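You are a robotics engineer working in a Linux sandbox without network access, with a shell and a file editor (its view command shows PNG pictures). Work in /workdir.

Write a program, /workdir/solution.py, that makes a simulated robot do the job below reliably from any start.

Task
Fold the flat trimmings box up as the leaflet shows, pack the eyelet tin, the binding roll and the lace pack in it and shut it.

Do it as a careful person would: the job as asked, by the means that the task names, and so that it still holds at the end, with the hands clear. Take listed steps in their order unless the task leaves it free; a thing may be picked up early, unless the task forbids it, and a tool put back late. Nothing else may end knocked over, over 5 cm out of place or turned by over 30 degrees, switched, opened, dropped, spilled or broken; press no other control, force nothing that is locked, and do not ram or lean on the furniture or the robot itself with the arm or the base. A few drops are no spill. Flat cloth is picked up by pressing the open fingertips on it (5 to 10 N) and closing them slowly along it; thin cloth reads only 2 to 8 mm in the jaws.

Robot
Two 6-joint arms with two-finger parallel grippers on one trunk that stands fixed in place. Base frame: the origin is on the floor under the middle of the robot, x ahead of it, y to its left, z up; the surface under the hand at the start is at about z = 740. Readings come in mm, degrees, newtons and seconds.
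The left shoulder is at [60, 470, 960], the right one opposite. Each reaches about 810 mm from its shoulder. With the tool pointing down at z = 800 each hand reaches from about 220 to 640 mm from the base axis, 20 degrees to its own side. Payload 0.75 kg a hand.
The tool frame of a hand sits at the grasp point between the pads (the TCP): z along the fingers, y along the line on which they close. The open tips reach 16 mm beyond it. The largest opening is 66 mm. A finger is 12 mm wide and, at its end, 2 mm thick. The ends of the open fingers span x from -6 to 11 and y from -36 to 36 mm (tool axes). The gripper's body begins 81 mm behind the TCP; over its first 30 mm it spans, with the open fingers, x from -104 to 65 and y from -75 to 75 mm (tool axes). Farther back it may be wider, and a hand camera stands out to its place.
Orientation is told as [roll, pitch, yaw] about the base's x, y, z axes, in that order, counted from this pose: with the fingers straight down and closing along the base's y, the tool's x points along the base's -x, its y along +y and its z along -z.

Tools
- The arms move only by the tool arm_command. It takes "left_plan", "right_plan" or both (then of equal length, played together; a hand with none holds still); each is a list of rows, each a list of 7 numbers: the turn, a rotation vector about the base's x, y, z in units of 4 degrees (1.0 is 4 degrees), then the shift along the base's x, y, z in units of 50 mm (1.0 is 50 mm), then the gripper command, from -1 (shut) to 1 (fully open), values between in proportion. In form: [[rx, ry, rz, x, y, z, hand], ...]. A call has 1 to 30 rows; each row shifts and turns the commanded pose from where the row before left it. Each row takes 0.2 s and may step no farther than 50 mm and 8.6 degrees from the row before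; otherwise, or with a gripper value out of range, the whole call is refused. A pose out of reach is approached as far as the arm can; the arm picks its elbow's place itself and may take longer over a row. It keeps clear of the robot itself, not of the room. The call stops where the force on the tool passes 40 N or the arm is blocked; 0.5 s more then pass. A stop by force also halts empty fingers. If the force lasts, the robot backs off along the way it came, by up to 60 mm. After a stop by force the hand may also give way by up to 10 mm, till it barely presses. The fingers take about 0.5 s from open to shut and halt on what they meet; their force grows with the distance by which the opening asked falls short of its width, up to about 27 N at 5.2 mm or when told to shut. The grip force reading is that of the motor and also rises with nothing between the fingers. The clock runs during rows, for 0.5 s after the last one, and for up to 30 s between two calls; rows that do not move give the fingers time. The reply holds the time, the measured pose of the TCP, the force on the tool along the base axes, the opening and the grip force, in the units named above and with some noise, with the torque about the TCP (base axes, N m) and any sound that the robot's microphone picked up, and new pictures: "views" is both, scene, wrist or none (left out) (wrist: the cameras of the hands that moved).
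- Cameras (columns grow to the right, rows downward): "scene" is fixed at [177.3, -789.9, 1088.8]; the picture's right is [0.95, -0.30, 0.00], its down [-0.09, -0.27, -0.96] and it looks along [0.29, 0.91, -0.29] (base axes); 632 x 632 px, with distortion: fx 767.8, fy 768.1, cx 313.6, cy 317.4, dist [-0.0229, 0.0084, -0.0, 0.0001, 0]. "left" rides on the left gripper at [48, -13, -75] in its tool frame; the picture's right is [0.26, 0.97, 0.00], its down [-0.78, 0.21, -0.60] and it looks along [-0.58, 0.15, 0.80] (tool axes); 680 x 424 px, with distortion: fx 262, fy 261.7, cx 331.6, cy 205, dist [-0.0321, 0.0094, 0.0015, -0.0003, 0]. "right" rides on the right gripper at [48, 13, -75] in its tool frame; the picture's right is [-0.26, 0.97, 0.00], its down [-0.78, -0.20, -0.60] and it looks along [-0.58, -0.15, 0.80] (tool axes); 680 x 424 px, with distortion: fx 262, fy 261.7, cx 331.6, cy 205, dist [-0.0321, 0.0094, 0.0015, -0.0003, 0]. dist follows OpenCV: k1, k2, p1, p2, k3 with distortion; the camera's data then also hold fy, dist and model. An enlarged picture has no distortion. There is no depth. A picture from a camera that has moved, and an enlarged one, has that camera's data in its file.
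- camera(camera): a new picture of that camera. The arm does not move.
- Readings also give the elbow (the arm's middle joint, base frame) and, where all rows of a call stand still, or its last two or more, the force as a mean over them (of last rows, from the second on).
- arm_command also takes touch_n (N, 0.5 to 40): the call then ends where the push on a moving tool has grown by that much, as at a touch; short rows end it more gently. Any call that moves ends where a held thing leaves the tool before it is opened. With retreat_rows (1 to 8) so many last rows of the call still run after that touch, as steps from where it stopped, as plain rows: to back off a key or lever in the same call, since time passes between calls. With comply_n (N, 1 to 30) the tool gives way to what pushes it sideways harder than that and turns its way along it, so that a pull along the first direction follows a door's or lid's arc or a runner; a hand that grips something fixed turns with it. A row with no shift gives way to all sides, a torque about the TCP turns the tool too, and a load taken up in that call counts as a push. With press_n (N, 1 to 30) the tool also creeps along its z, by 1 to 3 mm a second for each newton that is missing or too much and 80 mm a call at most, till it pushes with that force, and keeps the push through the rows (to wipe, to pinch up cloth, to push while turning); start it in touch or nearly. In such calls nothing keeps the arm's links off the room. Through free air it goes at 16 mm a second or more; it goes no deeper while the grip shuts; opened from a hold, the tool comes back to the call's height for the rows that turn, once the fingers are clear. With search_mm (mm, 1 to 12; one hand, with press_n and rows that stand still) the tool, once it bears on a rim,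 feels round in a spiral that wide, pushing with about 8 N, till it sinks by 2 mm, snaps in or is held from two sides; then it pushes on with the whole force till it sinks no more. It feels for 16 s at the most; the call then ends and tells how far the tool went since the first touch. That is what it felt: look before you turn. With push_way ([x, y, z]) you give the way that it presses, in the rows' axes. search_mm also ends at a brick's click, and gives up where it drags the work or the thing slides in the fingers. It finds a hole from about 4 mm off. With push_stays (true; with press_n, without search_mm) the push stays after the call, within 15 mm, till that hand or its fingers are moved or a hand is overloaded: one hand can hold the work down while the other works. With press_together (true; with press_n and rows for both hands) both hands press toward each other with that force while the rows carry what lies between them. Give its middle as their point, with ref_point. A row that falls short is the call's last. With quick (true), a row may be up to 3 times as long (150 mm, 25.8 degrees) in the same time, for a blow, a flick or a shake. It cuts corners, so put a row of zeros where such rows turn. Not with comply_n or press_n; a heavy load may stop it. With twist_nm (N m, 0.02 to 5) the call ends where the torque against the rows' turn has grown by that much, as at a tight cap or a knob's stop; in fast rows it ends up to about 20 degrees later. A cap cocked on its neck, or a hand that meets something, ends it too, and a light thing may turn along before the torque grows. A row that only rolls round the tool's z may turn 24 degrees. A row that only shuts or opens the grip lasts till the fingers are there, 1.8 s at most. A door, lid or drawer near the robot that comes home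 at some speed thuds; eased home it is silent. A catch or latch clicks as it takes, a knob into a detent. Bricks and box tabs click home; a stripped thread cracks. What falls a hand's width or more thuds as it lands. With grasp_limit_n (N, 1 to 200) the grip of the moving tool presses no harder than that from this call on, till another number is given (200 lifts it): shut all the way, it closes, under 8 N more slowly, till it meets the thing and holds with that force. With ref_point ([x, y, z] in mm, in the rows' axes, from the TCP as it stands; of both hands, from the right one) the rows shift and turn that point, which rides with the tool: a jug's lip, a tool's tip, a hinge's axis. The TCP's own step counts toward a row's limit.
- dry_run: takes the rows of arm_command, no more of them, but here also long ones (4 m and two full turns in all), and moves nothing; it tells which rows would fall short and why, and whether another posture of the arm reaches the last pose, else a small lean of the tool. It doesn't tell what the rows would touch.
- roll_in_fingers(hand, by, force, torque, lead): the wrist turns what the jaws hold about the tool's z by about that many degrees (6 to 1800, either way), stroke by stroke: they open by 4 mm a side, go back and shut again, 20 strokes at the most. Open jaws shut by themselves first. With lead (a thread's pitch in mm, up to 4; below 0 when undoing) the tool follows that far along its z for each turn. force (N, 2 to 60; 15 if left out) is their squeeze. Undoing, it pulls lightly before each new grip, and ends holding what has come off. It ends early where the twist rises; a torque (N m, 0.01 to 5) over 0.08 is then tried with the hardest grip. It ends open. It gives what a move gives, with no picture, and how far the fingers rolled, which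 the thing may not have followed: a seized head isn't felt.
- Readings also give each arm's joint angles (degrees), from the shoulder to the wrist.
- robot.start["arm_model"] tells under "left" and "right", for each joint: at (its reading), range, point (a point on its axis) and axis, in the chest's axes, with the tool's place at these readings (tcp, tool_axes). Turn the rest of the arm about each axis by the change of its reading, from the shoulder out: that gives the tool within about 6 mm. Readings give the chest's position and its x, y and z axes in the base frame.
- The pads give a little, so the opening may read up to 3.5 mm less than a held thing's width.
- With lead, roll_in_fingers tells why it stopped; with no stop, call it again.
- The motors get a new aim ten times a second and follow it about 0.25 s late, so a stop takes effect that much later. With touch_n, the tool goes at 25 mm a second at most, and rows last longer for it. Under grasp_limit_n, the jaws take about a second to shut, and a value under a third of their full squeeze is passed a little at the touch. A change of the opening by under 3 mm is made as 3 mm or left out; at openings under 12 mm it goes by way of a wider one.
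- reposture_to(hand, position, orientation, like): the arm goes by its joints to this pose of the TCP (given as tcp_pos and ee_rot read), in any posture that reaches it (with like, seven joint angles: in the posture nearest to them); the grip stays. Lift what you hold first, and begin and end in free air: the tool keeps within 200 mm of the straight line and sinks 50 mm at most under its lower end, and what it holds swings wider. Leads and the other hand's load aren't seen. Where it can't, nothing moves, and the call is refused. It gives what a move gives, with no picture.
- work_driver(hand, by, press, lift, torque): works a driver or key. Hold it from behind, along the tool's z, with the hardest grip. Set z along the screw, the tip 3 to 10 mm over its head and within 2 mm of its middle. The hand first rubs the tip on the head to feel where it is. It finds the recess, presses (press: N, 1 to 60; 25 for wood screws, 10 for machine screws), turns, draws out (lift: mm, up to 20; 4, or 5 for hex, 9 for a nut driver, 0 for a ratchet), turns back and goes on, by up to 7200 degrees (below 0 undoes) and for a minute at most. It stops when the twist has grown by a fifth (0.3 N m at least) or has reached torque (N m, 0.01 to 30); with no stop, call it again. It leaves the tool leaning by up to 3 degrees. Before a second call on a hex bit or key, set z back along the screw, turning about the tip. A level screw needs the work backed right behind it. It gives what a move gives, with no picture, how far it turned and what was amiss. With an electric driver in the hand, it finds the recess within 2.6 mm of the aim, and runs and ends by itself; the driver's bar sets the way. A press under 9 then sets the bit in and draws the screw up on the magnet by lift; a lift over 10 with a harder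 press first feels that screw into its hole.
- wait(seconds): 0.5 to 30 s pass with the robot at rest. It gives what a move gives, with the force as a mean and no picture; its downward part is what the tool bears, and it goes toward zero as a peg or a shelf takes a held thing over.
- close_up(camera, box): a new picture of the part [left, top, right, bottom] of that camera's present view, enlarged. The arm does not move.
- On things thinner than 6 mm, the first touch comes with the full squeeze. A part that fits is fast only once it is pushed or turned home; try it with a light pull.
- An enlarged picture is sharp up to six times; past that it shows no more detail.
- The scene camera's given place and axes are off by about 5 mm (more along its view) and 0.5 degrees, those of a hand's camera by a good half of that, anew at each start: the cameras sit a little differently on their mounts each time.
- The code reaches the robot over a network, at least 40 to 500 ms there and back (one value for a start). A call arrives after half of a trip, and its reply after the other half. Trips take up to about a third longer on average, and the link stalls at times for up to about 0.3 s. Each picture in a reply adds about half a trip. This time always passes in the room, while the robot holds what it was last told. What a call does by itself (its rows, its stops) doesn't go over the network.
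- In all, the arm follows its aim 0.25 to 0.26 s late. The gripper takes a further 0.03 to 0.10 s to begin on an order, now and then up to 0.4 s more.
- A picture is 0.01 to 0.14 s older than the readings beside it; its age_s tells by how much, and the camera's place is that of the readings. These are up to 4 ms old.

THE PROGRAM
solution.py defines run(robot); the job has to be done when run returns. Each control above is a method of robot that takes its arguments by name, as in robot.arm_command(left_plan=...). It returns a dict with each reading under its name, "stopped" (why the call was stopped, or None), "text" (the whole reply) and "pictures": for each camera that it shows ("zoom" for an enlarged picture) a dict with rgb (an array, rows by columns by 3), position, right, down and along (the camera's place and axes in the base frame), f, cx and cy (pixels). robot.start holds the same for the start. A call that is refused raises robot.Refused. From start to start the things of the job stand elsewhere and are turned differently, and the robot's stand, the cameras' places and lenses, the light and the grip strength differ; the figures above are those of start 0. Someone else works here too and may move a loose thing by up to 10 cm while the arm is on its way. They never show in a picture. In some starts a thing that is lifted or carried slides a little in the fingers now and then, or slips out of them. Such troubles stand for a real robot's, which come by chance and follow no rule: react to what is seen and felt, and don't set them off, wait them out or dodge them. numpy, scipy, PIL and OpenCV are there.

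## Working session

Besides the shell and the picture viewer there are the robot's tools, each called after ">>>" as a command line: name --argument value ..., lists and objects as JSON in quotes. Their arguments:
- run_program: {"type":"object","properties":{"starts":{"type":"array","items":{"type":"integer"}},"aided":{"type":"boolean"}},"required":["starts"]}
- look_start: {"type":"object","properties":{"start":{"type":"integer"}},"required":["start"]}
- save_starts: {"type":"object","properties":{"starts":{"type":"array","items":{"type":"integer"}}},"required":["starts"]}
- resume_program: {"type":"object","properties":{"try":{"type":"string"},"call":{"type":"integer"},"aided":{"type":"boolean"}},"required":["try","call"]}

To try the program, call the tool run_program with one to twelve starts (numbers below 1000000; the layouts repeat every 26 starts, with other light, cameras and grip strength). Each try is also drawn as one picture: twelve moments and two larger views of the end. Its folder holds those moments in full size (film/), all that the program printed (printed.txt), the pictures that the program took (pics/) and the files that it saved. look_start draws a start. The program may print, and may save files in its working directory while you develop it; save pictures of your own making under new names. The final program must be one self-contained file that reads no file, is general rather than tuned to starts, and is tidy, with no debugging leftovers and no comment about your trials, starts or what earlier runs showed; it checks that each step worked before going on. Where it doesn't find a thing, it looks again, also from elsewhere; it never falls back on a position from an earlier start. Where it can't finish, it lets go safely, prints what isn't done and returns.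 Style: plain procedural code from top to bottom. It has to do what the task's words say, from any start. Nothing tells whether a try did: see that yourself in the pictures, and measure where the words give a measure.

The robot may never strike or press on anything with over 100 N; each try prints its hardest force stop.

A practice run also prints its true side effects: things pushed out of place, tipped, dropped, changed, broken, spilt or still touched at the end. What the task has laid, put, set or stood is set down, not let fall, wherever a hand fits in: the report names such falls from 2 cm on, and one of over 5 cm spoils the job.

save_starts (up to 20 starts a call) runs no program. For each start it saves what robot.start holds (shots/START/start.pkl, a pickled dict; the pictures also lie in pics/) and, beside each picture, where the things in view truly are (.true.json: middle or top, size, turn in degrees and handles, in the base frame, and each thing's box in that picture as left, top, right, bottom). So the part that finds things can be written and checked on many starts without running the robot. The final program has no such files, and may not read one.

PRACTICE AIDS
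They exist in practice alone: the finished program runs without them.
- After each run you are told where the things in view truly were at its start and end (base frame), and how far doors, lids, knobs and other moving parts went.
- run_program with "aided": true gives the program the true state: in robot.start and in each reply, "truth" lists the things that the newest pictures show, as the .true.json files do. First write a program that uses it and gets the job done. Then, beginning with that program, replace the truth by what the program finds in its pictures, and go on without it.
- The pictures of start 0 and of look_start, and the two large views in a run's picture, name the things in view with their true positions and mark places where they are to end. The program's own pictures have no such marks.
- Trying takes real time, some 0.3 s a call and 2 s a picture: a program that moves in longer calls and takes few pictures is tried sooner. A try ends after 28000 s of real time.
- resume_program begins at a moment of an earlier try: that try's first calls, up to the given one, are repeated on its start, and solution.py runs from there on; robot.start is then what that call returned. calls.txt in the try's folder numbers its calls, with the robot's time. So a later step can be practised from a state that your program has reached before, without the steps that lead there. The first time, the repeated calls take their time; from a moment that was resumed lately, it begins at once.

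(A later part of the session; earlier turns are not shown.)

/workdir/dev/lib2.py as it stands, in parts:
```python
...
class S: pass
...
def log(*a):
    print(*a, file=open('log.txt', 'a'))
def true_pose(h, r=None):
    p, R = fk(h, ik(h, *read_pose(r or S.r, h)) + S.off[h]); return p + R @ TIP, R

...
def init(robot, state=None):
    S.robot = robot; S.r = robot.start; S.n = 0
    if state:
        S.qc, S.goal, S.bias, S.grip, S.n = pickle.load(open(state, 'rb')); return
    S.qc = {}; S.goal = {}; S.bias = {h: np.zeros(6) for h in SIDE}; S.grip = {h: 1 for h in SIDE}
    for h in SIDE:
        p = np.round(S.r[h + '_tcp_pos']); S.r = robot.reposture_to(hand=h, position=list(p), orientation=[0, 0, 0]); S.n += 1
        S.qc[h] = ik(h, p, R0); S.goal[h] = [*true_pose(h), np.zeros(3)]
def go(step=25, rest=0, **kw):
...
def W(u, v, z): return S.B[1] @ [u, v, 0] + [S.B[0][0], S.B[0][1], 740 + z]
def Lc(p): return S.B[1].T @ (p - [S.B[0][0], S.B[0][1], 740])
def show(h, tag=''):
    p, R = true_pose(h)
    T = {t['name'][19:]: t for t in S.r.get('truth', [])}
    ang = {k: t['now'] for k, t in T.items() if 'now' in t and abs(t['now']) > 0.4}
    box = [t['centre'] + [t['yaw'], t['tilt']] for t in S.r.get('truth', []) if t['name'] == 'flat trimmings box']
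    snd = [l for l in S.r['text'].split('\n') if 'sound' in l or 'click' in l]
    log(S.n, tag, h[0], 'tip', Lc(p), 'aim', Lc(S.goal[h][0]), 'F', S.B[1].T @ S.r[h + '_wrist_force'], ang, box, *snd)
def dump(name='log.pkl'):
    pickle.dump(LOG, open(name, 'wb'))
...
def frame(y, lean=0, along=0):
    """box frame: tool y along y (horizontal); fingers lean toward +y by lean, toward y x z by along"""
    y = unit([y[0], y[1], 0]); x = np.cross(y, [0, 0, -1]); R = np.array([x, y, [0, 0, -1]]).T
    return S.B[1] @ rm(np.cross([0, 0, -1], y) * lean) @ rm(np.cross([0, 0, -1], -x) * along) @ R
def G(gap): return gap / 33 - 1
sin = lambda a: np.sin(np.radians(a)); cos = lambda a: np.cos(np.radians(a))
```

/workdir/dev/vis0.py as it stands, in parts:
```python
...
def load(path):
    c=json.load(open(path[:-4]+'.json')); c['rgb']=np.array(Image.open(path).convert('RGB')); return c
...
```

```bash
cd /workdir; ls; ls dev runs; cat dev/lib2.py
```

```text
dev
pics
runs
shots
solution.py
start0
tmp
dev:
e1.py
e2.py
e3.py
e4.py
e5.py
e6.py
e7.py
e8.py
fit0.py
kin0.py
lib0.py
lib1.py
lib2.py
mont.py
t1.py
t2.py
t3.py
t4.py
t5.py
t6.py
vis0.py

runs:
002_start0
004_start2
005_start15
006_start15
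007_start15
008_start15
009_start1
009_start15
010_start15
011_start15
012_start15
013_start15
import pickle, time
import numpy as np
import cv2
from scipy.spatial.transform import Rotation as Rot
np.set_printoptions(precision=1, suppress=True, linewidth=250)
R0 = np.diag([-1.0, 1.0, -1.0])
RT = np.array([[0, 0, 1.], [0, 1, 0], [-1, 0, 0]])
SIDE = {'left': 1, 'right': -1}
def rv(R): return Rot.from_matrix(R).as_rotvec(degrees=True)
def rm(v): return Rot.from_rotvec(np.array(v, float), degrees=True).as_matrix()
def rx(a): return rm([a, 0, 0])
def ry(a): return rm([0, a, 0])
def rz(a): return rm([0, 0, a])
def read_pose(r, h):
    return np.array(r[h + '_tcp_pos']), Rot.from_euler('xyz', r[h + '_ee_rot'], degrees=True).as_matrix() @ R0
def read_q(r, h):
    return np.array(r[h + '_joint angles'])[[0, 1, 3, 4, 5, 6]] * ([-1, 1, 1, -1, 1, -1] if h == 'left' else 1)
def fk(h, q):
    A = rz(q[0]); F = A @ ry(q[1] + q[2] - 90); R = F @ rx(q[3]) @ ry(q[4]) @ rx(q[5]) @ RT
    return np.array([60, 470 * SIDE[h], 960]) + A @ ry(q[1]) @ [59.55, 0, 300] + 300 * F[:, 0] + 199.7 * R[:, 2], R
def ik(h, p, R):
    w = p - 199.7 * R[:, 2] - [60, 470 * SIDE[h], 960]
    a = np.degrees(np.arctan2(w[1], w[0])); d = np.linalg.norm(w); L = np.hypot(59.55, 300)
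    el = np.degrees(np.arcsin(w[2] / d)); d = min(d, 605)
    al = np.degrees(np.arccos((L * L + d * d - 9e4) / (2 * L * d))); be = np.degrees(np.arccos((9e4 + d * d - L * L) / (600 * d)))
    q2 = 90 - el - al - 11.227; q3 = be - el + 90 - q2
    M = (rz(a) @ ry(be - el)).T @ R @ RT.T
    return np.array([a, q2, q3, np.degrees(np.arctan2(M[1, 0], -M[2, 0])), np.degrees(np.arccos(np.clip(M[0, 0], -1, 1))), np.degrees(np.arctan2(M[0, 1], M[0, 2]))])
def tool(az, tilt, roll=0):
    return rz(az) @ ry(-tilt) @ rz(roll) @ R0
TIP = np.array([2.5, 0, 16])
class S: pass
LOG = []
def log(*a):
    print(*a, file=open('log.txt', 'a'))
def true_pose(h, r=None):
    p, R = fk(h, ik(h, *read_pose(r or S.r, h)) + S.off[h]); return p + R @ TIP, R

PLAY = np.array([0.1, 0.70, 0.34, 0.08, 0.18, 0.12])
KP = np.array([60, 230, 230, 40, 120, 40.]) * np.pi / 180
def jac(h, q):
    A = rz(q[0]); F = A @ ry(q[1] + q[2] - 90); G = F @ rx(q[3]); p, R = fk(h, q)
    sh = np.array([60, 470 * SIDE[h], 960]); el = sh + A @ ry(q[1]) @ [59.55, 0, 300]; wr = el + 300 * F[:, 0]; t = p + R @ TIP
    return np.array([np.cross(a, t - o) / 1000 for a, o in zip([A[:, 2], A[:, 1], A[:, 1], F[:, 0], G[:, 1], R[:, 2]], [sh, sh, el, wr, wr, wr])]).T
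def sag(h, q):
    Jz = -jac(h, q)[2]
    return np.array([0, 0.25 + 1.0 * Jz[1], 0.1 + 0.4 * Jz[2], 5.0 * Jz[3], 0.15, 0])
def q_for(h, p, R): return ik(h, np.array(p, float) - R @ TIP, R) - S.off[h]
def now_q(h): return ik(h, *read_pose(S.r, h))
def init(robot, state=None):
    S.robot = robot; S.r = robot.start; S.n = 0
    if state:
        S.qc, S.goal, S.bias, S.grip, S.n = pickle.load(open(state, 'rb')); return
    S.qc = {}; S.goal = {}; S.bias = {h: np.zeros(6) for h in SIDE}; S.grip = {h: 1 for h in SIDE}
    for h in SIDE:
        p = np.round(S.r[h + '_tcp_pos']); S.r = robot.reposture_to(hand=h, position=list(p), orientation=[0, 0, 0]); S.n += 1
        S.qc[h] = ik(h, p, R0); S.goal[h] = [*true_pose(h), np.zeros(3)]
def go(step=25, rest=0, **kw):
    paths = {h: kw.pop(h) for h in SIDE if h in kw}
    m = len(next(iter(paths.values()))); rows = {h: [] for h in paths}
    qm = {h: now_q(h) for h in paths}; sg = {h: np.clip((S.qc[h] - S.bias[h] + sag(h, qm[h]) - qm[h]) / PLAY, -1, 1) for h in paths}
    for i in range(m):
        seg = {}
        for h, path in paths.items():
            p, R, g, F = (tuple(path[i]) + (None,) * 4)[:4]; p0, Ra, F0 = S.goal[h]
            seg[h] = (p0, Ra, F0, p0 if p is None else np.array(p, float), Ra if R is None else R, S.grip[h] if g is None else g, F0 if F is None else np.array(F, float))
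        n = max(1, *[int(np.ceil(max(np.linalg.norm(p - p0) / step, np.linalg.norm(rv(R @ Ra.T)) / 6))) for p0, Ra, F0, p, R, g, F in seg.values()])
        for h, (p0, Ra, F0, p, R, g, F) in seg.items():
            for k in range(1, n + 1):
                q = q_for(h, p0 + (p - p0) * k / n, rm(rv(R @ Ra.T) * k / n) @ Ra); f = F0 + (F - F0) * k / n
                load = jac(h, q).T @ f / KP
                d = q - qm[h]
                sg[h] = np.clip(sg[h] + d / 0.06, -1, 1); qm[h] = q
                c = q - sag(h, q) + PLAY * sg[h] + load + S.bias[h]
                (pa, Ra_), (pb, Rb) = fk(h, S.qc[h]), fk(h, c)
                rows[h].append(list(rv(Rb @ Ra_.T) / 4) + list((pb - pa) / 50) + [g]); S.qc[h] = c
            S.goal[h] = [p, R, F]; S.grip[h] = g
    for h in rows: rows[h] += [[0] * 6 + [S.grip[h]]] * rest
    N = len(rows[h]); views = kw.pop('views', 'none')
    for i in range(0, N, 30):
        S.r = S.robot.arm_command(views=views if i + 30 >= N else 'none', **{h + '_plan': [[float(x) for x in q] for q in v[i:i + 30]] for h, v in rows.items()}, **kw)
        S.n += 1
        LOG.append(dict(S.r, qc=dict(S.qc), pictures={}))
        for k in S.r:
            if 'reach' in k or 'short' in k: log('REACH', k, S.r[k])
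        if S.r['stopped']:
            log('STOP', S.r['stopped'])
            for h in paths: S.qc[h] = now_q(h); S.goal[h] = [*true_pose(h), np.zeros(3)]
            break
    pickle.dump((S.qc, S.goal, S.bias, S.grip, S.n), open('state%d.pkl' % S.n, 'wb'))
    return S.r
def settle(*hs, n=2, tol=0.9):
    for i in range(n):
        bad = [h for h in hs if np.linalg.norm(S.goal[h][0] - true_pose(h)[0]) > tol]
        if not bad: break
        for h in bad: S.bias[h] = S.bias[h] + 0.7 * (q_for(h, *S.goal[h][:2]) - now_q(h))
        go(**{h: [()] for h in bad})
def W(u, v, z): return S.B[1] @ [u, v, 0] + [S.B[0][0], S.B[0][1], 740 + z]
def Lc(p): return S.B[1].T @ (p - [S.B[0][0], S.B[0][1], 740])
def show(h, tag=''):
    p, R = true_pose(h)
    T = {t['name'][19:]: t for t in S.r.get('truth', [])}
    ang = {k: t['now'] for k, t in T.items() if 'now' in t and abs(t['now']) > 0.4}
    box = [t['centre'] + [t['yaw'], t['tilt']] for t in S.r.get('truth', []) if t['name'] == 'flat trimmings box']
    snd = [l for l in S.r['text'].split('\n') if 'sound' in l or 'click' in l]
    log(S.n, tag, h[0], 'tip', Lc(p), 'aim', Lc(S.goal[h][0]), 'F', S.B[1].T @ S.r[h + '_wrist_force'], ang, box, *snd)
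def dump(name='log.pkl'):
    pickle.dump(LOG, open(name, 'wb'))
S.off = {'left': np.array([-0.8, 1.0, -1.5, 2.1, 1.6, 0.5]), 'right': np.array([-0.2, -0.4, 0.8, 1.0, -1.1, 2.8])}
S.B = (np.array([474., -16]), rz(-10))
def unit(v): v = np.array(v, float); return v / np.linalg.norm(v)
def frame(y, lean=0, along=0):
    """box frame: tool y along y (horizontal); fingers lean toward +y by lean, toward y x z by along"""
    y = unit([y[0], y[1], 0]); x = np.cross(y, [0, 0, -1]); R = np.array([x, y, [0, 0, -1]]).T
    return S.B[1] @ rm(np.cross([0, 0, -1], y) * lean) @ rm(np.cross([0, 0, -1], -x) * along) @ R
def G(gap): return gap / 33 - 1
sin = lambda a: np.sin(np.radians(a)); cos = lambda a: np.cos(np.radians(a))
```

```bash
cd /workdir; cat dev/e8.py; cat dev/fit0.py; cat dev/vis0.py; cat dev/mont.py
```

```text
def run(robot):
    init(robot)
    def pose(pin,lean,gap,cmd=None):
        R=frame([1,0],lean,0); return pin-R[:,1]*gap/2,R,G(cmd or gap)
    p=lambda z:W(-84,-30,z)
    go(right=[pose(p(120),1,60)])
    go(right=[pose(p(14),1,60)]); show('right')
    go(right=[pose(p(4.2),1,60),(None,None,None,[0,0,-6])],step=4); show('right')
    for g in (52,47,43):
        go(right=[pose(p(4.2),1,max(g,50),g)],rest=2,views='both'); show('right',g); log(S.r['right_finger_gap'],S.r['right_gripper_force'])
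        if S.r['right_gripper_force']>5: break
    gap=S.r['right_finger_gap']
    for a in (-3,-10,-20,-28):
        go(right=[pose(p(4.2),a,gap,g)],views='both'); show('right',a); log(S.r['right_finger_gap'],S.r['right_gripper_force'])
    for a,g in ((-28,56),(-10,56),(-5,45),(-5,35),(-5,25),(-5,15),(-5,8),(-5,50)):
        go(right=[pose(p(4.2),a,g)],views='both'); show('right',(a,g)); log(S.r['right_finger_gap'],S.r['right_gripper_force'])
    dump()
import numpy as np, cv2
from scipy.spatial.transform import Rotation as Rot
from scipy.optimize import least_squares
from scipy import ndimage as ndi
HALF=[(0,274.8),(70.2,274.8),(81.8,240.2),(87,240.2),(87,232.7),(122.2,219.4),(122.2,158.4),(115.9,143.5),(106.1,129.5),(95.3,119.1),(87,118),(87,112.3),(91.7,112.3),(91.7,66),(95,66),(95,114.8),(122.6,114.8),(132.6,95.6),(132.6,65.7),(134.7,65.7),(134.7,-65.7),(132.5,-65.7),(132.5,-103.2),(122.5,-122),(94.8,-122),(94.8,-66),(91.7,-66),(91.7,-112.1),(88.5,-112.1),(85.3,-160),(67.5,-160),(66,-163),(34.4,-163),(33,-160),(0,-160)]
SLOT=[(32,-60),(32,-65.8),(68.4,-65.8),(68.4,-60),(32,-60)]
def flat_samples(step=5):
    P=[];N=[];I=[]
    k=0
    for poly in (HALF,SLOT):
        for a,b in zip(poly[:-1],poly[1:]):
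            a=np.array(a,float);b=np.array(b,float);L=np.linalg.norm(b-a);d=(b-a)/L;k+=1
            if L<4: continue
            n=np.array([-d[1],d[0]])
            m=max(1,int(L/step))
            for t in (np.arange(m)+.5)/m:
                for s in (1,-1):
                    q=a+t*(b-a);P.append([q[0]*s,q[1],0]);N.append([n[0]*s,n[1],0]);I.append(k)
    return np.array(P),np.array(N),np.array(I)
FP,FN,FI=flat_samples()
def proj(c,P,p,A):
    q=(np.asarray(P,float)-p)@A.T; z=np.maximum(q[...,2],1e-3); x=q[...,0]/z; y=q[...,1]/z
    d=c.get('dist')
    if d is not None:
        r=np.minimum(x*x+y*y,4); k=1+d[0]*r+d[1]*r*r
        x,y=x*k+2*d[2]*x*y+d[3]*(r+2*x*x), y*k+d[2]*(r+2*y*y)+2*d[3]*x*y
    return np.stack([c['f']*x+c['cx'],c.get('fy',c['f'])*y+c['cy']],-1)
def feats(c):
    im=cv2.GaussianBlur(c['rgb'].astype(np.float32),(0,0),0.7)
    f=im[...,0]-im[...,2]
    g=im.max(2); ref=np.percentile(g,90)
    dark=cv2.morphologyEx((g<0.42*ref).astype(np.uint8),cv2.MORPH_OPEN,np.ones((11,11),np.uint8))
    return f,cv2.dilate(dark,np.ones((7,7),np.uint8))
def samp(f,xy): return ndi.map_coordinates(f,[xy[...,1],xy[...,0]],order=1,mode='nearest')
def fit_cam(c,B,p0,A0,sp=12,sr=4,ranges=(30,20,12,8,5,3,3),piv=None):
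    f,dark=feats(c); H,W=f.shape
    P=FP@B[1].T+[B[0][0],B[0][1],742.9]; N=FN@B[1].T
    piv=p0 if piv is None else piv
    def pose(x):
        R=Rot.from_rotvec(x[3:],degrees=True).as_matrix(); return piv+R@(p0-piv)+x[:3],A0@R.T
    x=np.zeros(6)
    for rg in ranges:
        p,A=pose(x); a=proj(c,P,p,A); t=proj(c,P+np.cross(N,[0,0,1]),p,A)-a; n=np.stack([-t[:,1],t[:,0]],1); n/=np.linalg.norm(n,axis=1)[:,None]+1e-9
        n*=np.sign(((proj(c,P+N,p,A)-a)*n).sum(1))[:,None]
        ok=(a[:,0]>3)&(a[:,0]<W-4)&(a[:,1]>3)&(a[:,1]<H-4)&(((P-p)@A[2])>20)
        if rg>8: ok&=~np.isin(FI,[13,14,15,25,26,27])
        s=np.arange(-rg-1,rg+1.01,0.5); xy=a[:,None]+s[None,:,None]*n[:,None]
        v=samp(f,xy); g=(v[:,:-4]-v[:,4:]); g[samp(dark.astype(np.float32),xy[:,2:-2])>0]=0
        g*=((xy[:,2:-2,0]>2)&(xy[:,2:-2,0]<W-3)&(xy[:,2:-2,1]>2)&(xy[:,2:-2,1]<H-3))
        s=s[2:-2]; j=(g*np.exp(-0.5*(s/rg)**2)).argmax(1); j=np.clip(j,1,len(s)-2); i=np.arange(len(j))
        g0,g1,g2=g[i,j-1],g[i,j],g[i,j+1]; off=s[j]+0.25*np.clip((g0-g2)/np.minimum(g0-2*g1+g2,-1e-6),-2,2)
        ok&=(g1>12)&(g0>0)&(g2>0)
        e=a+off[:,None]*n
        def res(x):
            r=((proj(c,P[ok],*pose(x))-e[ok])*n[ok]).sum(1); sc=max(rg/6,0.5)
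            return np.r_[np.sign(r)*np.sqrt(np.log1p((r/sc)**2)),x[:3]/sp,x[3:]/sr]
        sol=least_squares(res,x,max_nfev=15); x=sol.x
    r=((proj(c,P[ok],*pose(x))-e[ok])*n[ok]).sum(1)
    return dict(pose=pose(x),x=x,r=r,ok=ok,e=e,info=sol.jac.T@sol.jac,P=P)
import numpy as np, cv2, pickle, json
from PIL import Image
from scipy.spatial.transform import Rotation as Rot
np.set_printoptions(precision=1, suppress=True, linewidth=200)
def load(path):
    c=json.load(open(path[:-4]+'.json')); c['rgb']=np.array(Image.open(path).convert('RGB')); return c
def cam_of(c): return np.array(c['position'],float), np.array([c['right'],c['down'],c['along']],float)
def proj(c,P,pose=None):
    p,A=pose or cam_of(c)
    q=(np.asarray(P,float)-p)@A.T; x=q[...,0]/q[...,2]; y=q[...,1]/q[...,2]
    d=c.get('dist')
    if d is not None:
        r=x*x+y*y; k=1+d[0]*r+d[1]*r*r
        x,y=x*k+2*d[2]*x*y+d[3]*(r+2*x*x), y*k+d[2]*(r+2*y*y)+2*d[3]*x*y
    return np.stack([c['f']*x+c['cx'],c.get('fy',c['f'])*y+c['cy']],-1)
def boxf(c,yaw):
    a=np.radians(yaw); return np.array(c,float),np.array([[np.cos(a),-np.sin(a),0],[np.sin(a),np.cos(a),0],[0,0,1]])
def rect(c,B,s=2,ext=(-160,160,-190,300),pose=None,z=743):
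    u,v=np.meshgrid(np.arange(ext[0],ext[1],1/s),np.arange(ext[3],ext[2],-1/s))
    P=np.stack([u,v,0*u],-1)@B[1].T+[B[0][0],B[0][1],z]
    m=proj(c,P,pose).astype(np.float32)
    return cv2.remap(c['rgb'],m[...,0],m[...,1],cv2.INTER_CUBIC)
import sys,glob
from PIL import Image, ImageDraw
# mont.py out cols width files...
out,cols,w=sys.argv[1],int(sys.argv[2]),int(sys.argv[3]); fs=sys.argv[4:]
ims=[Image.open(f).convert('RGB') for f in fs]
ims=[m.resize((w,int(m.height*w/m.width)),Image.LANCZOS) for m in ims]
rows=[ims[i:i+cols] for i in range(0,len(ims),cols)]
W=Image.new('RGB',(w*cols,sum(max(m.height for m in r) for r in rows)));y=0;k=0
for r in rows:
    for i,m in enumerate(r):
        W.paste(m,(i*w,y)); ImageDraw.Draw(W).text((i*w+3,y+3),fs[k].split('/')[-1][:-4],fill=(255,255,0));k+=1
    y+=max(m.height for m in r)
W.save(out)
```

View /workdir/start0/pics/000_scene.png

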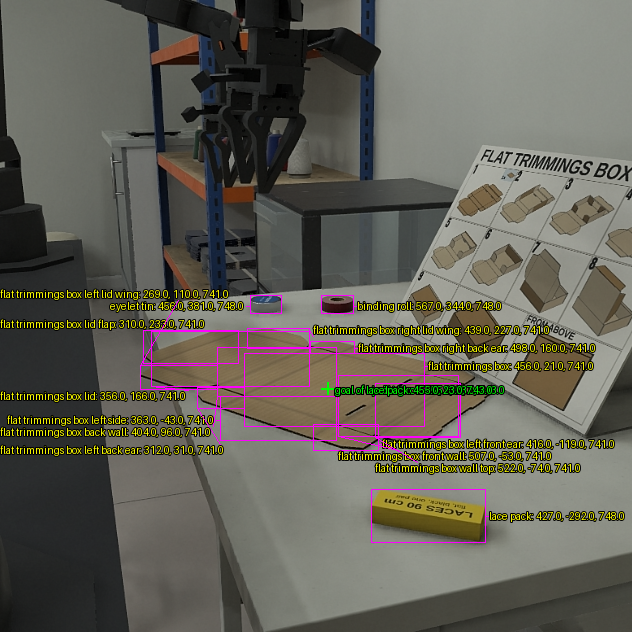

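```bash
cd /workdir; python3 -c "
import json
d=json.load(open('shots/15/pics/000_scene.true.json'))
for t in d['things']: print(t)
"; ls tmp pics; cat runs/013_start15/log.txt; ls runs/013_start15
```

```text
{'name': 'flat trimmings box', 'centre': [474.0, -16.0, 741.0], 'size': [183.0, 138.0, 3.0], 'yaw': -10.0, 'tilt': 0, 'foot_top_z': [740.0, 743.0], 'box': [222, 313, 337, 362]}
{'name': 'eyelet tin', 'centre': [379.0, 342.0, 748.0], 'size': [51.0, 51.0, 17.0], 'yaw': -113.0, 'tilt': 0, 'foot_top_z': [740.0, 757.0], 'box': [291, 456, 331, 493]}
{'name': 'flat trimmings box inside', 'top': [475.0, -15.0, 743.0], 'size': [156.0, 101.0], 'yaw': -10.0}
{'name': 'binding roll', 'centre': [629.0, 287.0, 748.0], 'size': [52.0, 49.0, 16.0], 'yaw': 77.0, 'tilt': 0, 'foot_top_z': [740.0, 756.0], 'box': [122, 417, 161, 451]}
{'name': 'lace pack', 'centre': [426.0, -299.0, 748.0], 'size': [90.0, 28.0, 17.0], 'yaw': 54.0, 'tilt': 0, 'foot_top_z': [740.0, 757.0], 'box': [303, 262, 337, 283]}
{'name': 'flat trimmings box lid flap', 'centre': [517.0, 238.0, 741.0], 'handles': [[519.0, 247.0, 741.0]], 'moves': 'turns', 'axis': [0.99, -0.17, 0.0], 'pivot': [514.0, 221.0, 741.0], 'now': 0.0, 'shut_open': [90.0, 0.0], 'box': [179, 404, 282, 437]}
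{'name': 'flat trimmings box left lid wing', 'centre': [402.0, 177.0, 741.0], 'handles': [[393.0, 189.0, 741.0]], 'moves': 'turns', 'axis': [0.17, 0.99, 0.0], 'pivot': [418.0, 172.0, 741.0], 'now': 0.0, 'shut_open': [90.0, 0.0], 'box': [288, 377, 323, 421]}
{'name': 'flat trimmings box left front ear', 'centre': [348.0, -89.0, 741.0], 'handles': [[353.0, -111.0, 741.0]], 'moves': 'turns', 'axis': [-0.99, 0.17, 0.0], 'pivot': [351.0, -62.0, 741.0], 'now': -0.0, 'shut_open': [90.0, 0.0], 'box': [338, 312, 361, 327]}
{'name': 'flat trimmings box lid', 'centre': [504.0, 158.0, 741.0], 'moves': 'turns', 'axis': [0.99, -0.17, 0.0], 'pivot': [493.0, 94.0, 741.0], 'now': 0.0, 'shut_open': [90.0, 0.0], 'box': [179, 360, 310, 423]}
{'name': 'flat trimmings box left side', 'centre': [363.0, 2.0, 741.0], 'moves': 'turns', 'axis': [0.17, 0.99, 0.0], 'pivot': [384.0, -1.0, 741.0], 'now': 0.0, 'shut_open': [90.0, 0.0], 'box': [319, 325, 358, 365]}
{'name': 'flat trimmings box front wall', 'centre': [459.0, -106.0, 741.0], 'moves': 'turns', 'axis': [-0.99, 0.17, 0.0], 'pivot': [463.0, -84.0, 741.0], 'now': -0.0, 'shut_open': [90.0, 0.0], 'box': [250, 304, 342, 324]}
{'name': 'flat trimmings box wall top', 'centre': [455.0, -130.0, 741.0], 'moves': 'turns', 'axis': [-0.99, 0.17, 0.0], 'pivot': [456.0, -127.0, 741.0], 'now': -0.0, 'shut_open': [90.0, 0.0], 'box': [259, 302, 341, 313]}
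{'name': 'flat trimmings box inner wall', 'centre': [451.0, -154.0, 741.0], 'handles': [[449.0, -167.0, 741.0]], 'moves': 'turns', 'axis': [-0.99, 0.17, 0.0], 'pivot': [455.0, -134.0, 741.0], 'now': 0.0, 'shut_open': [90.0, 0.0], 'box': [260, 295, 344, 313]}
{'name': 'flat trimmings box left back ear', 'centre': [378.0, 91.0, 741.0], 'handles': [[390.0, 108.0, 741.0]], 'moves': 'turns', 'axis': [0.99, -0.17, 0.0], 'pivot': [373.0, 67.0, 741.0], 'now': 0.0, 'shut_open': [90.0, 0.0], 'box': [313, 361, 341, 380]}
{'name': 'flat trimmings box back wall', 'centre': [489.0, 73.0, 741.0], 'moves': 'turns', 'axis': [0.99, -0.17, 0.0], 'pivot': [486.0, 52.0, 741.0], 'now': -0.0, 'shut_open': [90.0, 0.0], 'box': [212, 348, 318, 376]}
{'name': 'flat trimmings box right lid wing', 'centre': [606.0, 143.0, 741.0], 'handles': [[618.0, 151.0, 741.0]], 'moves': 'turns', 'axis': [-0.17, -0.99, 0.0], 'pivot': [589.0, 143.0, 741.0], 'now': 0.0, 'shut_open': [90.0, 0.0], 'box': [165, 361, 212, 401]}
pics:

tmp:
a.png
b.png
sc.png
4  r tip [-116.   -31.     8.9] aim [-114.   -30.    13.5] F [0.6 0.7 3.6] {} [[474.0, -16.0, 741.0, -10.0, 0]]
5  r tip [-113.3  -30.2    1.7] aim [-114.   -30.     3.7] F [ 2.   4.7 14.9] {} [[475.0, -15.0, 741.0, -10.0, 0]]
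6 52 r tip [-110.3  -30.7    1.6] aim [-110.   -30.     3.7] F [-5.  -8.5 11.6] {} [[474.0, -15.0, 741.0, -10.0, 0]]
51.5 0.0
7 47 r tip [-109.7  -30.5    2. ] aim [-109.   -30.     3.8] F [0.3 1.7 7.4] {} [[474.0, -15.0, 741.0, -10.0, 0]]
49.0 2.8
8 43 r tip [-110.7  -30.3    2. ] aim [-109.   -30.     3.8] F [1.8 6.7 3.4] {} [[475.0, -15.0, 741.0, -9.0, 0]]
44.8 3.7
9 -3 r tip [-109.9  -30.5    3.6] aim [-106.4  -30.     5.4] F [ -6.5 -10.7  12.5] {} [[475.0, -15.0, 741.0, -9.0, 0]]
42.6 0.0
10 -10 r tip [-109.5  -30.1    6.2] aim [-106.1  -30.     8.1] F [ -6.1 -10.5  10.9] {} [[475.0, -15.0, 741.0, -9.0, 0]]
42.4 0.1
11 -20 r tip [-107.9  -29.9    9.9] aim [-105.   -30.    11.9] F [ -7.8 -11.5  13.6] {} [[475.0, -15.0, 741.0, -9.0, 0]]
41.6 0.1
12 -28 r tip [-106.3  -29.4   12.8] aim [-103.8  -30.    14.7] F [ -8.5 -13.3  13.8] {} [[475.0, -15.0, 741.0, -9.0, 0]]
41.2 0.0
13 (-28, 56) r tip [-110.7  -28.6   16.2] aim [-108.7  -30.    17.3] F [10.5 17.3  4.6] {} [[477.0, -14.0, 741.0, -9.0, 0]]
55.5 0.0
14 (-10, 56) r tip [-114.3  -29.     7.5] aim [-111.6  -30.     9.1] F [ 6.2 12.7  4. ] {} [[477.0, -14.0, 741.0, -9.0, 0]]
55.9 0.1
15 (-5, 45) r tip [-111.8  -29.8    4.4] aim [-106.4  -30.     6.2] F [ 3.7 11.3  6.2] {} [[474.0, -15.0, 741.0, -10.0, 0]]
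44.1 0.1
16 (-5, 35) r tip [-109.   -29.6    4.1] aim [-101.4  -30.     5.7] F [ -8.4 -14.1  15.7] {} [[473.0, -15.0, 742.0, -10.0, 0]]
33.9 0.1
17 (-5, 25) r tip [-104.9  -28.9    3.4] aim [-96.5 -30.    5.3] F [ -9.  -13.3  16. ] {} [[472.0, -14.0, 742.0, -10.0, 0]]
23.6 0.1
18 (-5, 15) r tip [-101.3  -28.8    2.8] aim [-91.5 -30.    4.9] F [ -9.8 -12.3  15.3] {} [[471.0, -14.0, 742.0, -10.0, 0]]
13.4 0.2
19 (-5, 8) r tip [-98.1 -28.6   2.7] aim [-88.  -30.    4.5] F [-1.   3.4 13. ] {} [[471.0, -14.0, 742.0, -10.0, 0]]
7.4 0.1
20 (-5, 50) r tip [-110.2  -30.     4.5] aim [-108.9  -30.     6.4] F [ 5.6 12.9  2.7] {} [[479.0, -14.0, 741.0, -9.0, 0]]
49.7 0.3
calls.txt
film
film.png
log.pkl
log.txt
pics
printed.txt
solution.py
state10.pkl
state11.pkl
state12.pkl
state13.pkl
state14.pkl
state15.pkl
state16.pkl
state17.pkl
state18.pkl
state19.pkl
state20.pkl
state3.pkl
state4.pkl
state5.pkl
state6.pkl
state7.pkl
state8.pkl
state9.pkl
```

View /workdir/shots/15/pics/000_scene.png

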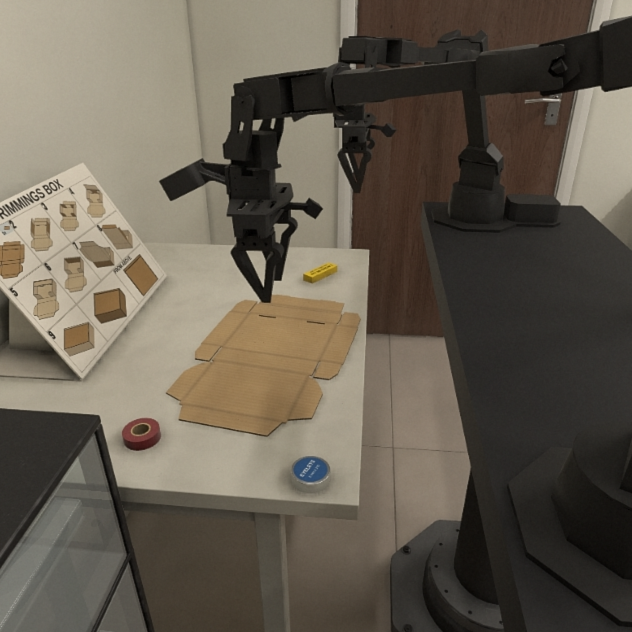

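```bash
cd /workdir/dev; cat > e9.py <<'E'
def run(robot):
    init(robot)
    def pose(pin,lean,gap,cmd=None,F=None):
        R=frame([1,0],lean,0); return pin-R[:,1]*gap/2,R,G(gap) if cmd is None else cmd,F
    p=lambda z:W(-82,-30,z)
    def sh(t):
        show('right',t); P,R=true_pose('right'); g=S.r['right_finger_gap']
        log('    in',Lc(P+R[:,1]*g/2),'out',Lc(P-R[:,1]*g/2),g,S.r['right_gripper_force'])
    go(right=[pose(p(120),6,60)])
    go(right=[pose(p(18),6,60)]); sh('above')
    go(right=[pose(p(6.3),6,60),(None,None,None,[0,0,-14])],step=4); sh('press')
    for a in (5,4,3,2):
        go(right=[pose(p(max(2.9,60*sin(a))),a,60)],views='scene'); sh(a)
    go(right=[pose(p(2.9),2,52,-1)],rest=5,views='both',grasp_limit_n=6); sh('close')
    gap=S.r['right_finger_gap']
    for a in (-1,-5,-10,-20,-28):
        go(right=[pose(p(2.9),a,gap,-1)],views='both'); sh(a); gap=S.r['right_finger_gap']
    dump()
E
cat lib2.py e9.py > ../solution.py
```

```text
(no output)
```

>>> run_program --starts '[15]' --aided true

```text
start 15: the program ran to its end; ended at 23 s after 15 calls; force stops 0; side effects: trim box is still touched; picture: runs/014_start15/film.png
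truly, at the start (base frame, mm): flat trimmings box middle [474.0, -16.0, 741.0], turned -10.0 degrees; eyelet tin middle [379.0, 342.0, 748.0], turned -113.0 degrees; flat trimmings box inside top [475.0, -15.0, 743.0], turned -10.0 degrees; binding roll middle [629.0, 287.0, 748.0], turned 77.0 degrees; lace pack middle [426.0, -299.0, 748.0], turned 54.0 degrees; flat trimmings box lid flap middle [517.0, 238.0, 741.0], turned to 0.0 degrees (shut 90.0, open 0.0); flat trimmings box left lid wing middle [402.0, 177.0, 741.0], turned to 0.0 degrees (shut 90.0, open 0.0); flat trimmings box left front ear middle [348.0, -89.0, 741.0], turned to -0.0 degrees (shut 90.0, open 0.0); flat trimmings box lid middle [504.0, 158.0, 741.0], turned to 0.0 degrees (shut 90.0, open 0.0); flat trimmings box left side middle [363.0, 2.0, 741.0], turned to 0.0 degrees (shut 90.0, open 0.0); flat trimmings box front wall middle [459.0, -106.0, 741.0], turned to -0.0 degrees (shut 90.0, open 0.0); flat trimmings box wall top middle [455.0, -130.0, 741.0], turned to -0.0 degrees (shut 90.0, open 0.0); flat trimmings box inner wall middle [451.0, -154.0, 741.0], turned to 0.0 degrees (shut 90.0, open 0.0); flat trimmings box left back ear middle [378.0, 91.0, 741.0], turned to 0.0 degrees (shut 90.0, open 0.0); flat trimmings box back wall middle [489.0, 73.0, 741.0], turned to -0.0 degrees (shut 90.0, open 0.0); flat trimmings box right lid wing middle [606.0, 143.0, 741.0], turned to 0.0 degrees (shut 90.0, open 0.0)
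truly, at the end (base frame, mm): flat trimmings box middle [464.0, -19.0, 741.0], turned -10.0 degrees; eyelet tin middle [379.0, 342.0, 748.0], turned -113.0 degrees; flat trimmings box inside top [464.0, -17.0, 743.0], turned -10.0 degrees; binding roll middle [629.0, 287.0, 748.0], turned 77.0 degrees; lace pack middle [426.0, -299.0, 748.0], turned 54.0 degrees; flat trimmings box left side middle [352.0, 1.0, 744.0], turned to 5.5 degrees (shut 90.0, open 0.0); flat trimmings box left front ear middle [336.0, -91.0, 744.0], turned to 0.0 degrees (shut 90.0, open 0.0); flat trimmings box front wall middle [448.0, -108.0, 742.0], turned to 0.1 degrees (shut 90.0, open 0.0); flat trimmings box wall top middle [443.0, -133.0, 742.0], turned to -0.0 degrees (shut 90.0, open 0.0); flat trimmings box left back ear middle [368.0, 89.0, 744.0], turned to 0.0 degrees (shut 90.0, open 0.0); flat trimmings box inner wall middle [439.0, -157.0, 742.0], turned to -0.0 degrees (shut 90.0, open 0.0); flat trimmings box back wall middle [479.0, 70.0, 741.0], turned to 0.1 degrees (shut 90.0, open 0.0); flat trimmings box right side middle [575.0, -39.0, 742.0], turned to 0.0 degrees (shut 90.0, open 0.0); flat trimmings box right front ear middle [558.0, -130.0, 742.0], turned to -0.0 degrees (shut 90.0, open 0.0); flat trimmings box left lid wing middle [393.0, 175.0, 742.0], turned to 0.1 degrees (shut 90.0, open 0.0); flat trimmings box lid middle [494.0, 155.0, 742.0], turned to 0.1 degrees (shut 90.0, open 0.0)
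truly, parts that move: flat trimmings box lid flap turns from 90 (shut) to 0 (open) degrees: 0 at the start, 0 to 0 on the way, 0 at the end; flat trimmings box left lid wing turns from 90 (shut) to 0 (open) degrees: 0 at the start, 0 to 0.1 on the way, 0.1 at the end; flat trimmings box left front ear turns from 90 (shut) to 0 (open) degrees: -0 at the start, -0 to -0 on the way, 0 at the end; flat trimmings box lid turns from 90 (shut) to 0 (open) degrees: 0 at the start, 0 to 0.1 on the way, 0.1 at the end; flat trimmings box left side turns from 90 (shut) to 0 (open) degrees: 0 at the start, 0 to 14 on the way, 5.5 at the end; flat trimmings box front wall turns from 90 (shut) to 0 (open) degrees: -0 at the start, -0 to 0.1 on the way, 0.1 at the end; flat trimmings box wall top turns from 90 (shut) to 0 (open) degrees: -0 at the start, -0 to -0 on the way, -0 at the end; flat trimmings box inner wall turns from 90 (shut) to 0 (open) degrees: 0 at the start, 0 to 0 on the way, -0 at the end
```

```bash
cd /workdir; cat $(ls -d runs/* | tail -1)/log.txt
```

```text
4 above r tip [-113.3  -31.    10.5] aim [-111.8  -30.    14.9] F [0.5 0.5 3.7] {} [[474.0, -16.0, 741.0, -10.0, 0]]
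    in [-83.5 -30.9  13.7] out [-143.1  -31.1    7.3] 60.0 0.0
5 press r tip [-111.2  -31.4    2.6] aim [-111.8  -30.     3.2] F [ 2.9  7.6 27.1] {} [[474.0, -16.0, 741.0, -10.0, 0]]
    in [-81.6 -31.5   5.6] out [-140.8  -31.4   -0.4] 59.5 0.0
6 5 r tip [-111.   -31.9    1.8] aim [-111.9  -30.     2.6] F [-3.8 -8.3 22.3] {} [[474.0, -16.0, 741.0, -10.0, 0]]
    in [-81.4 -31.9   4.3] out [-140.6  -31.9   -0.7] 59.4 0.0
7 4 r tip [-111.   -31.9    1.3] aim [-111.9  -30.     2.1] F [-3.  -9.6 21.5] {} [[474.0, -16.0, 741.0, -10.0, 0]]
    in [-81.3 -31.9   3.4] out [-140.7  -31.9   -0.7] 59.5 0.2
8 3 r tip [-110.9  -31.9    0.9] aim [-112.   -30.     1.6] F [ -3.8 -11.9  24.1] {} [[474.0, -16.0, 741.0, -10.0, 0]]
    in [-81.1 -31.9   2.4] out [-140.7  -31.9   -0.5] 59.7 0.0
9 2 r tip [-110.9  -31.9    0.8] aim [-112.   -30.     1.9] F [ -5.4 -11.8  22.9] {} [[474.0, -16.0, 741.0, -10.0, 0]]
    in [-81.  -31.9   2.1] out [-140.7  -31.9   -0.5] 59.7 0.0
10 close r tip [-107.1  -31.5    1.4] aim [-108.  -30.    2.] F [-0.5 -1.4 23.9] {} [[474.0, -16.0, 741.0, -10.0, 0]]
    in [-81.1 -31.5   2.3] out [-133.1  -31.4    0.5] 52.0 4.0
11 -1 r tip [-106.8  -31.4    2.4] aim [-108.   -30.     3.4] F [ -6.  -11.5  22.9] {'left side': 3.3} [[475.0, -16.0, 741.0, -10.0, 0]]
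    in [-80.8 -31.4   2.2] out [-132.8  -31.3    2.7] 52.0 3.6
12 -5 r tip [-106.6  -31.     4.4] aim [-107.9  -30.     5.2] F [ -6.1 -13.2  23.9] {'left side': 8.2} [[475.0, -16.0, 741.0, -10.0, 0]]
    in [-80.9 -31.1   2.3] out [-132.4  -30.9    6.4] 51.7 5.5
13 -10 r tip [-106.3  -31.1    6.5] aim [-107.5  -30.     7.4] F [ -5.9 -12.2  23.8] {'left side': 14.0} [[475.0, -16.0, 741.0, -10.0, 0]]
    in [-80.9 -31.1   2.4] out [-131.6  -31.    10.7] 51.4 4.8
14 -20 r tip [-96.3 -32.8   7. ] aim [-106.2  -30.    11.7] F [ 4.4  4.1 15.3] {'left side': 5.4} [[470.0, -18.0, 741.0, -10.0, 0]]
    in [-84.8 -32.8   2.9] out [-107.7  -32.8   11. ] 24.3 0.2
15 -28 r tip [-90.5 -34.5   2.6] aim [-92.7 -30.    8.6] F [-5.9 -9.6 19.8] {'left side': 5.5} [[464.0, -19.0, 741.0, -10.0, 0]]
    in [-90.5 -34.5   2.6] out [-90.5 -34.5   2.6] 0.0 8.7
```

```bash
cd /workdir; R=runs/014_start15; ls $R/pics | head -40; python3 dev/mont.py tmp/a.png 2 680 $R/pics/013_right.png $R/pics/014_right.png $R/pics/013_scene.png $R/pics/014_scene.png
```

```text
000_left.json
000_left.png
000_right.json
000_right.png
000_scene.json
000_scene.png
007_scene.json
007_scene.png
008_scene.json
008_scene.png
009_scene.json
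009_scene.png
010_scene.json
010_scene.png
011_right.json
011_right.png
011_scene.json
011_scene.png
012_right.json
012_right.png
012_scene.json
012_scene.png
013_right.json
013_right.png
013_scene.json
013_scene.png
014_right.json
014_right.png
014_scene.json
014_scene.png
015_right.json
015_right.png
015_scene.json
015_scene.png
016_right.json
016_right.png
016_scene.json
016_scene.png
```

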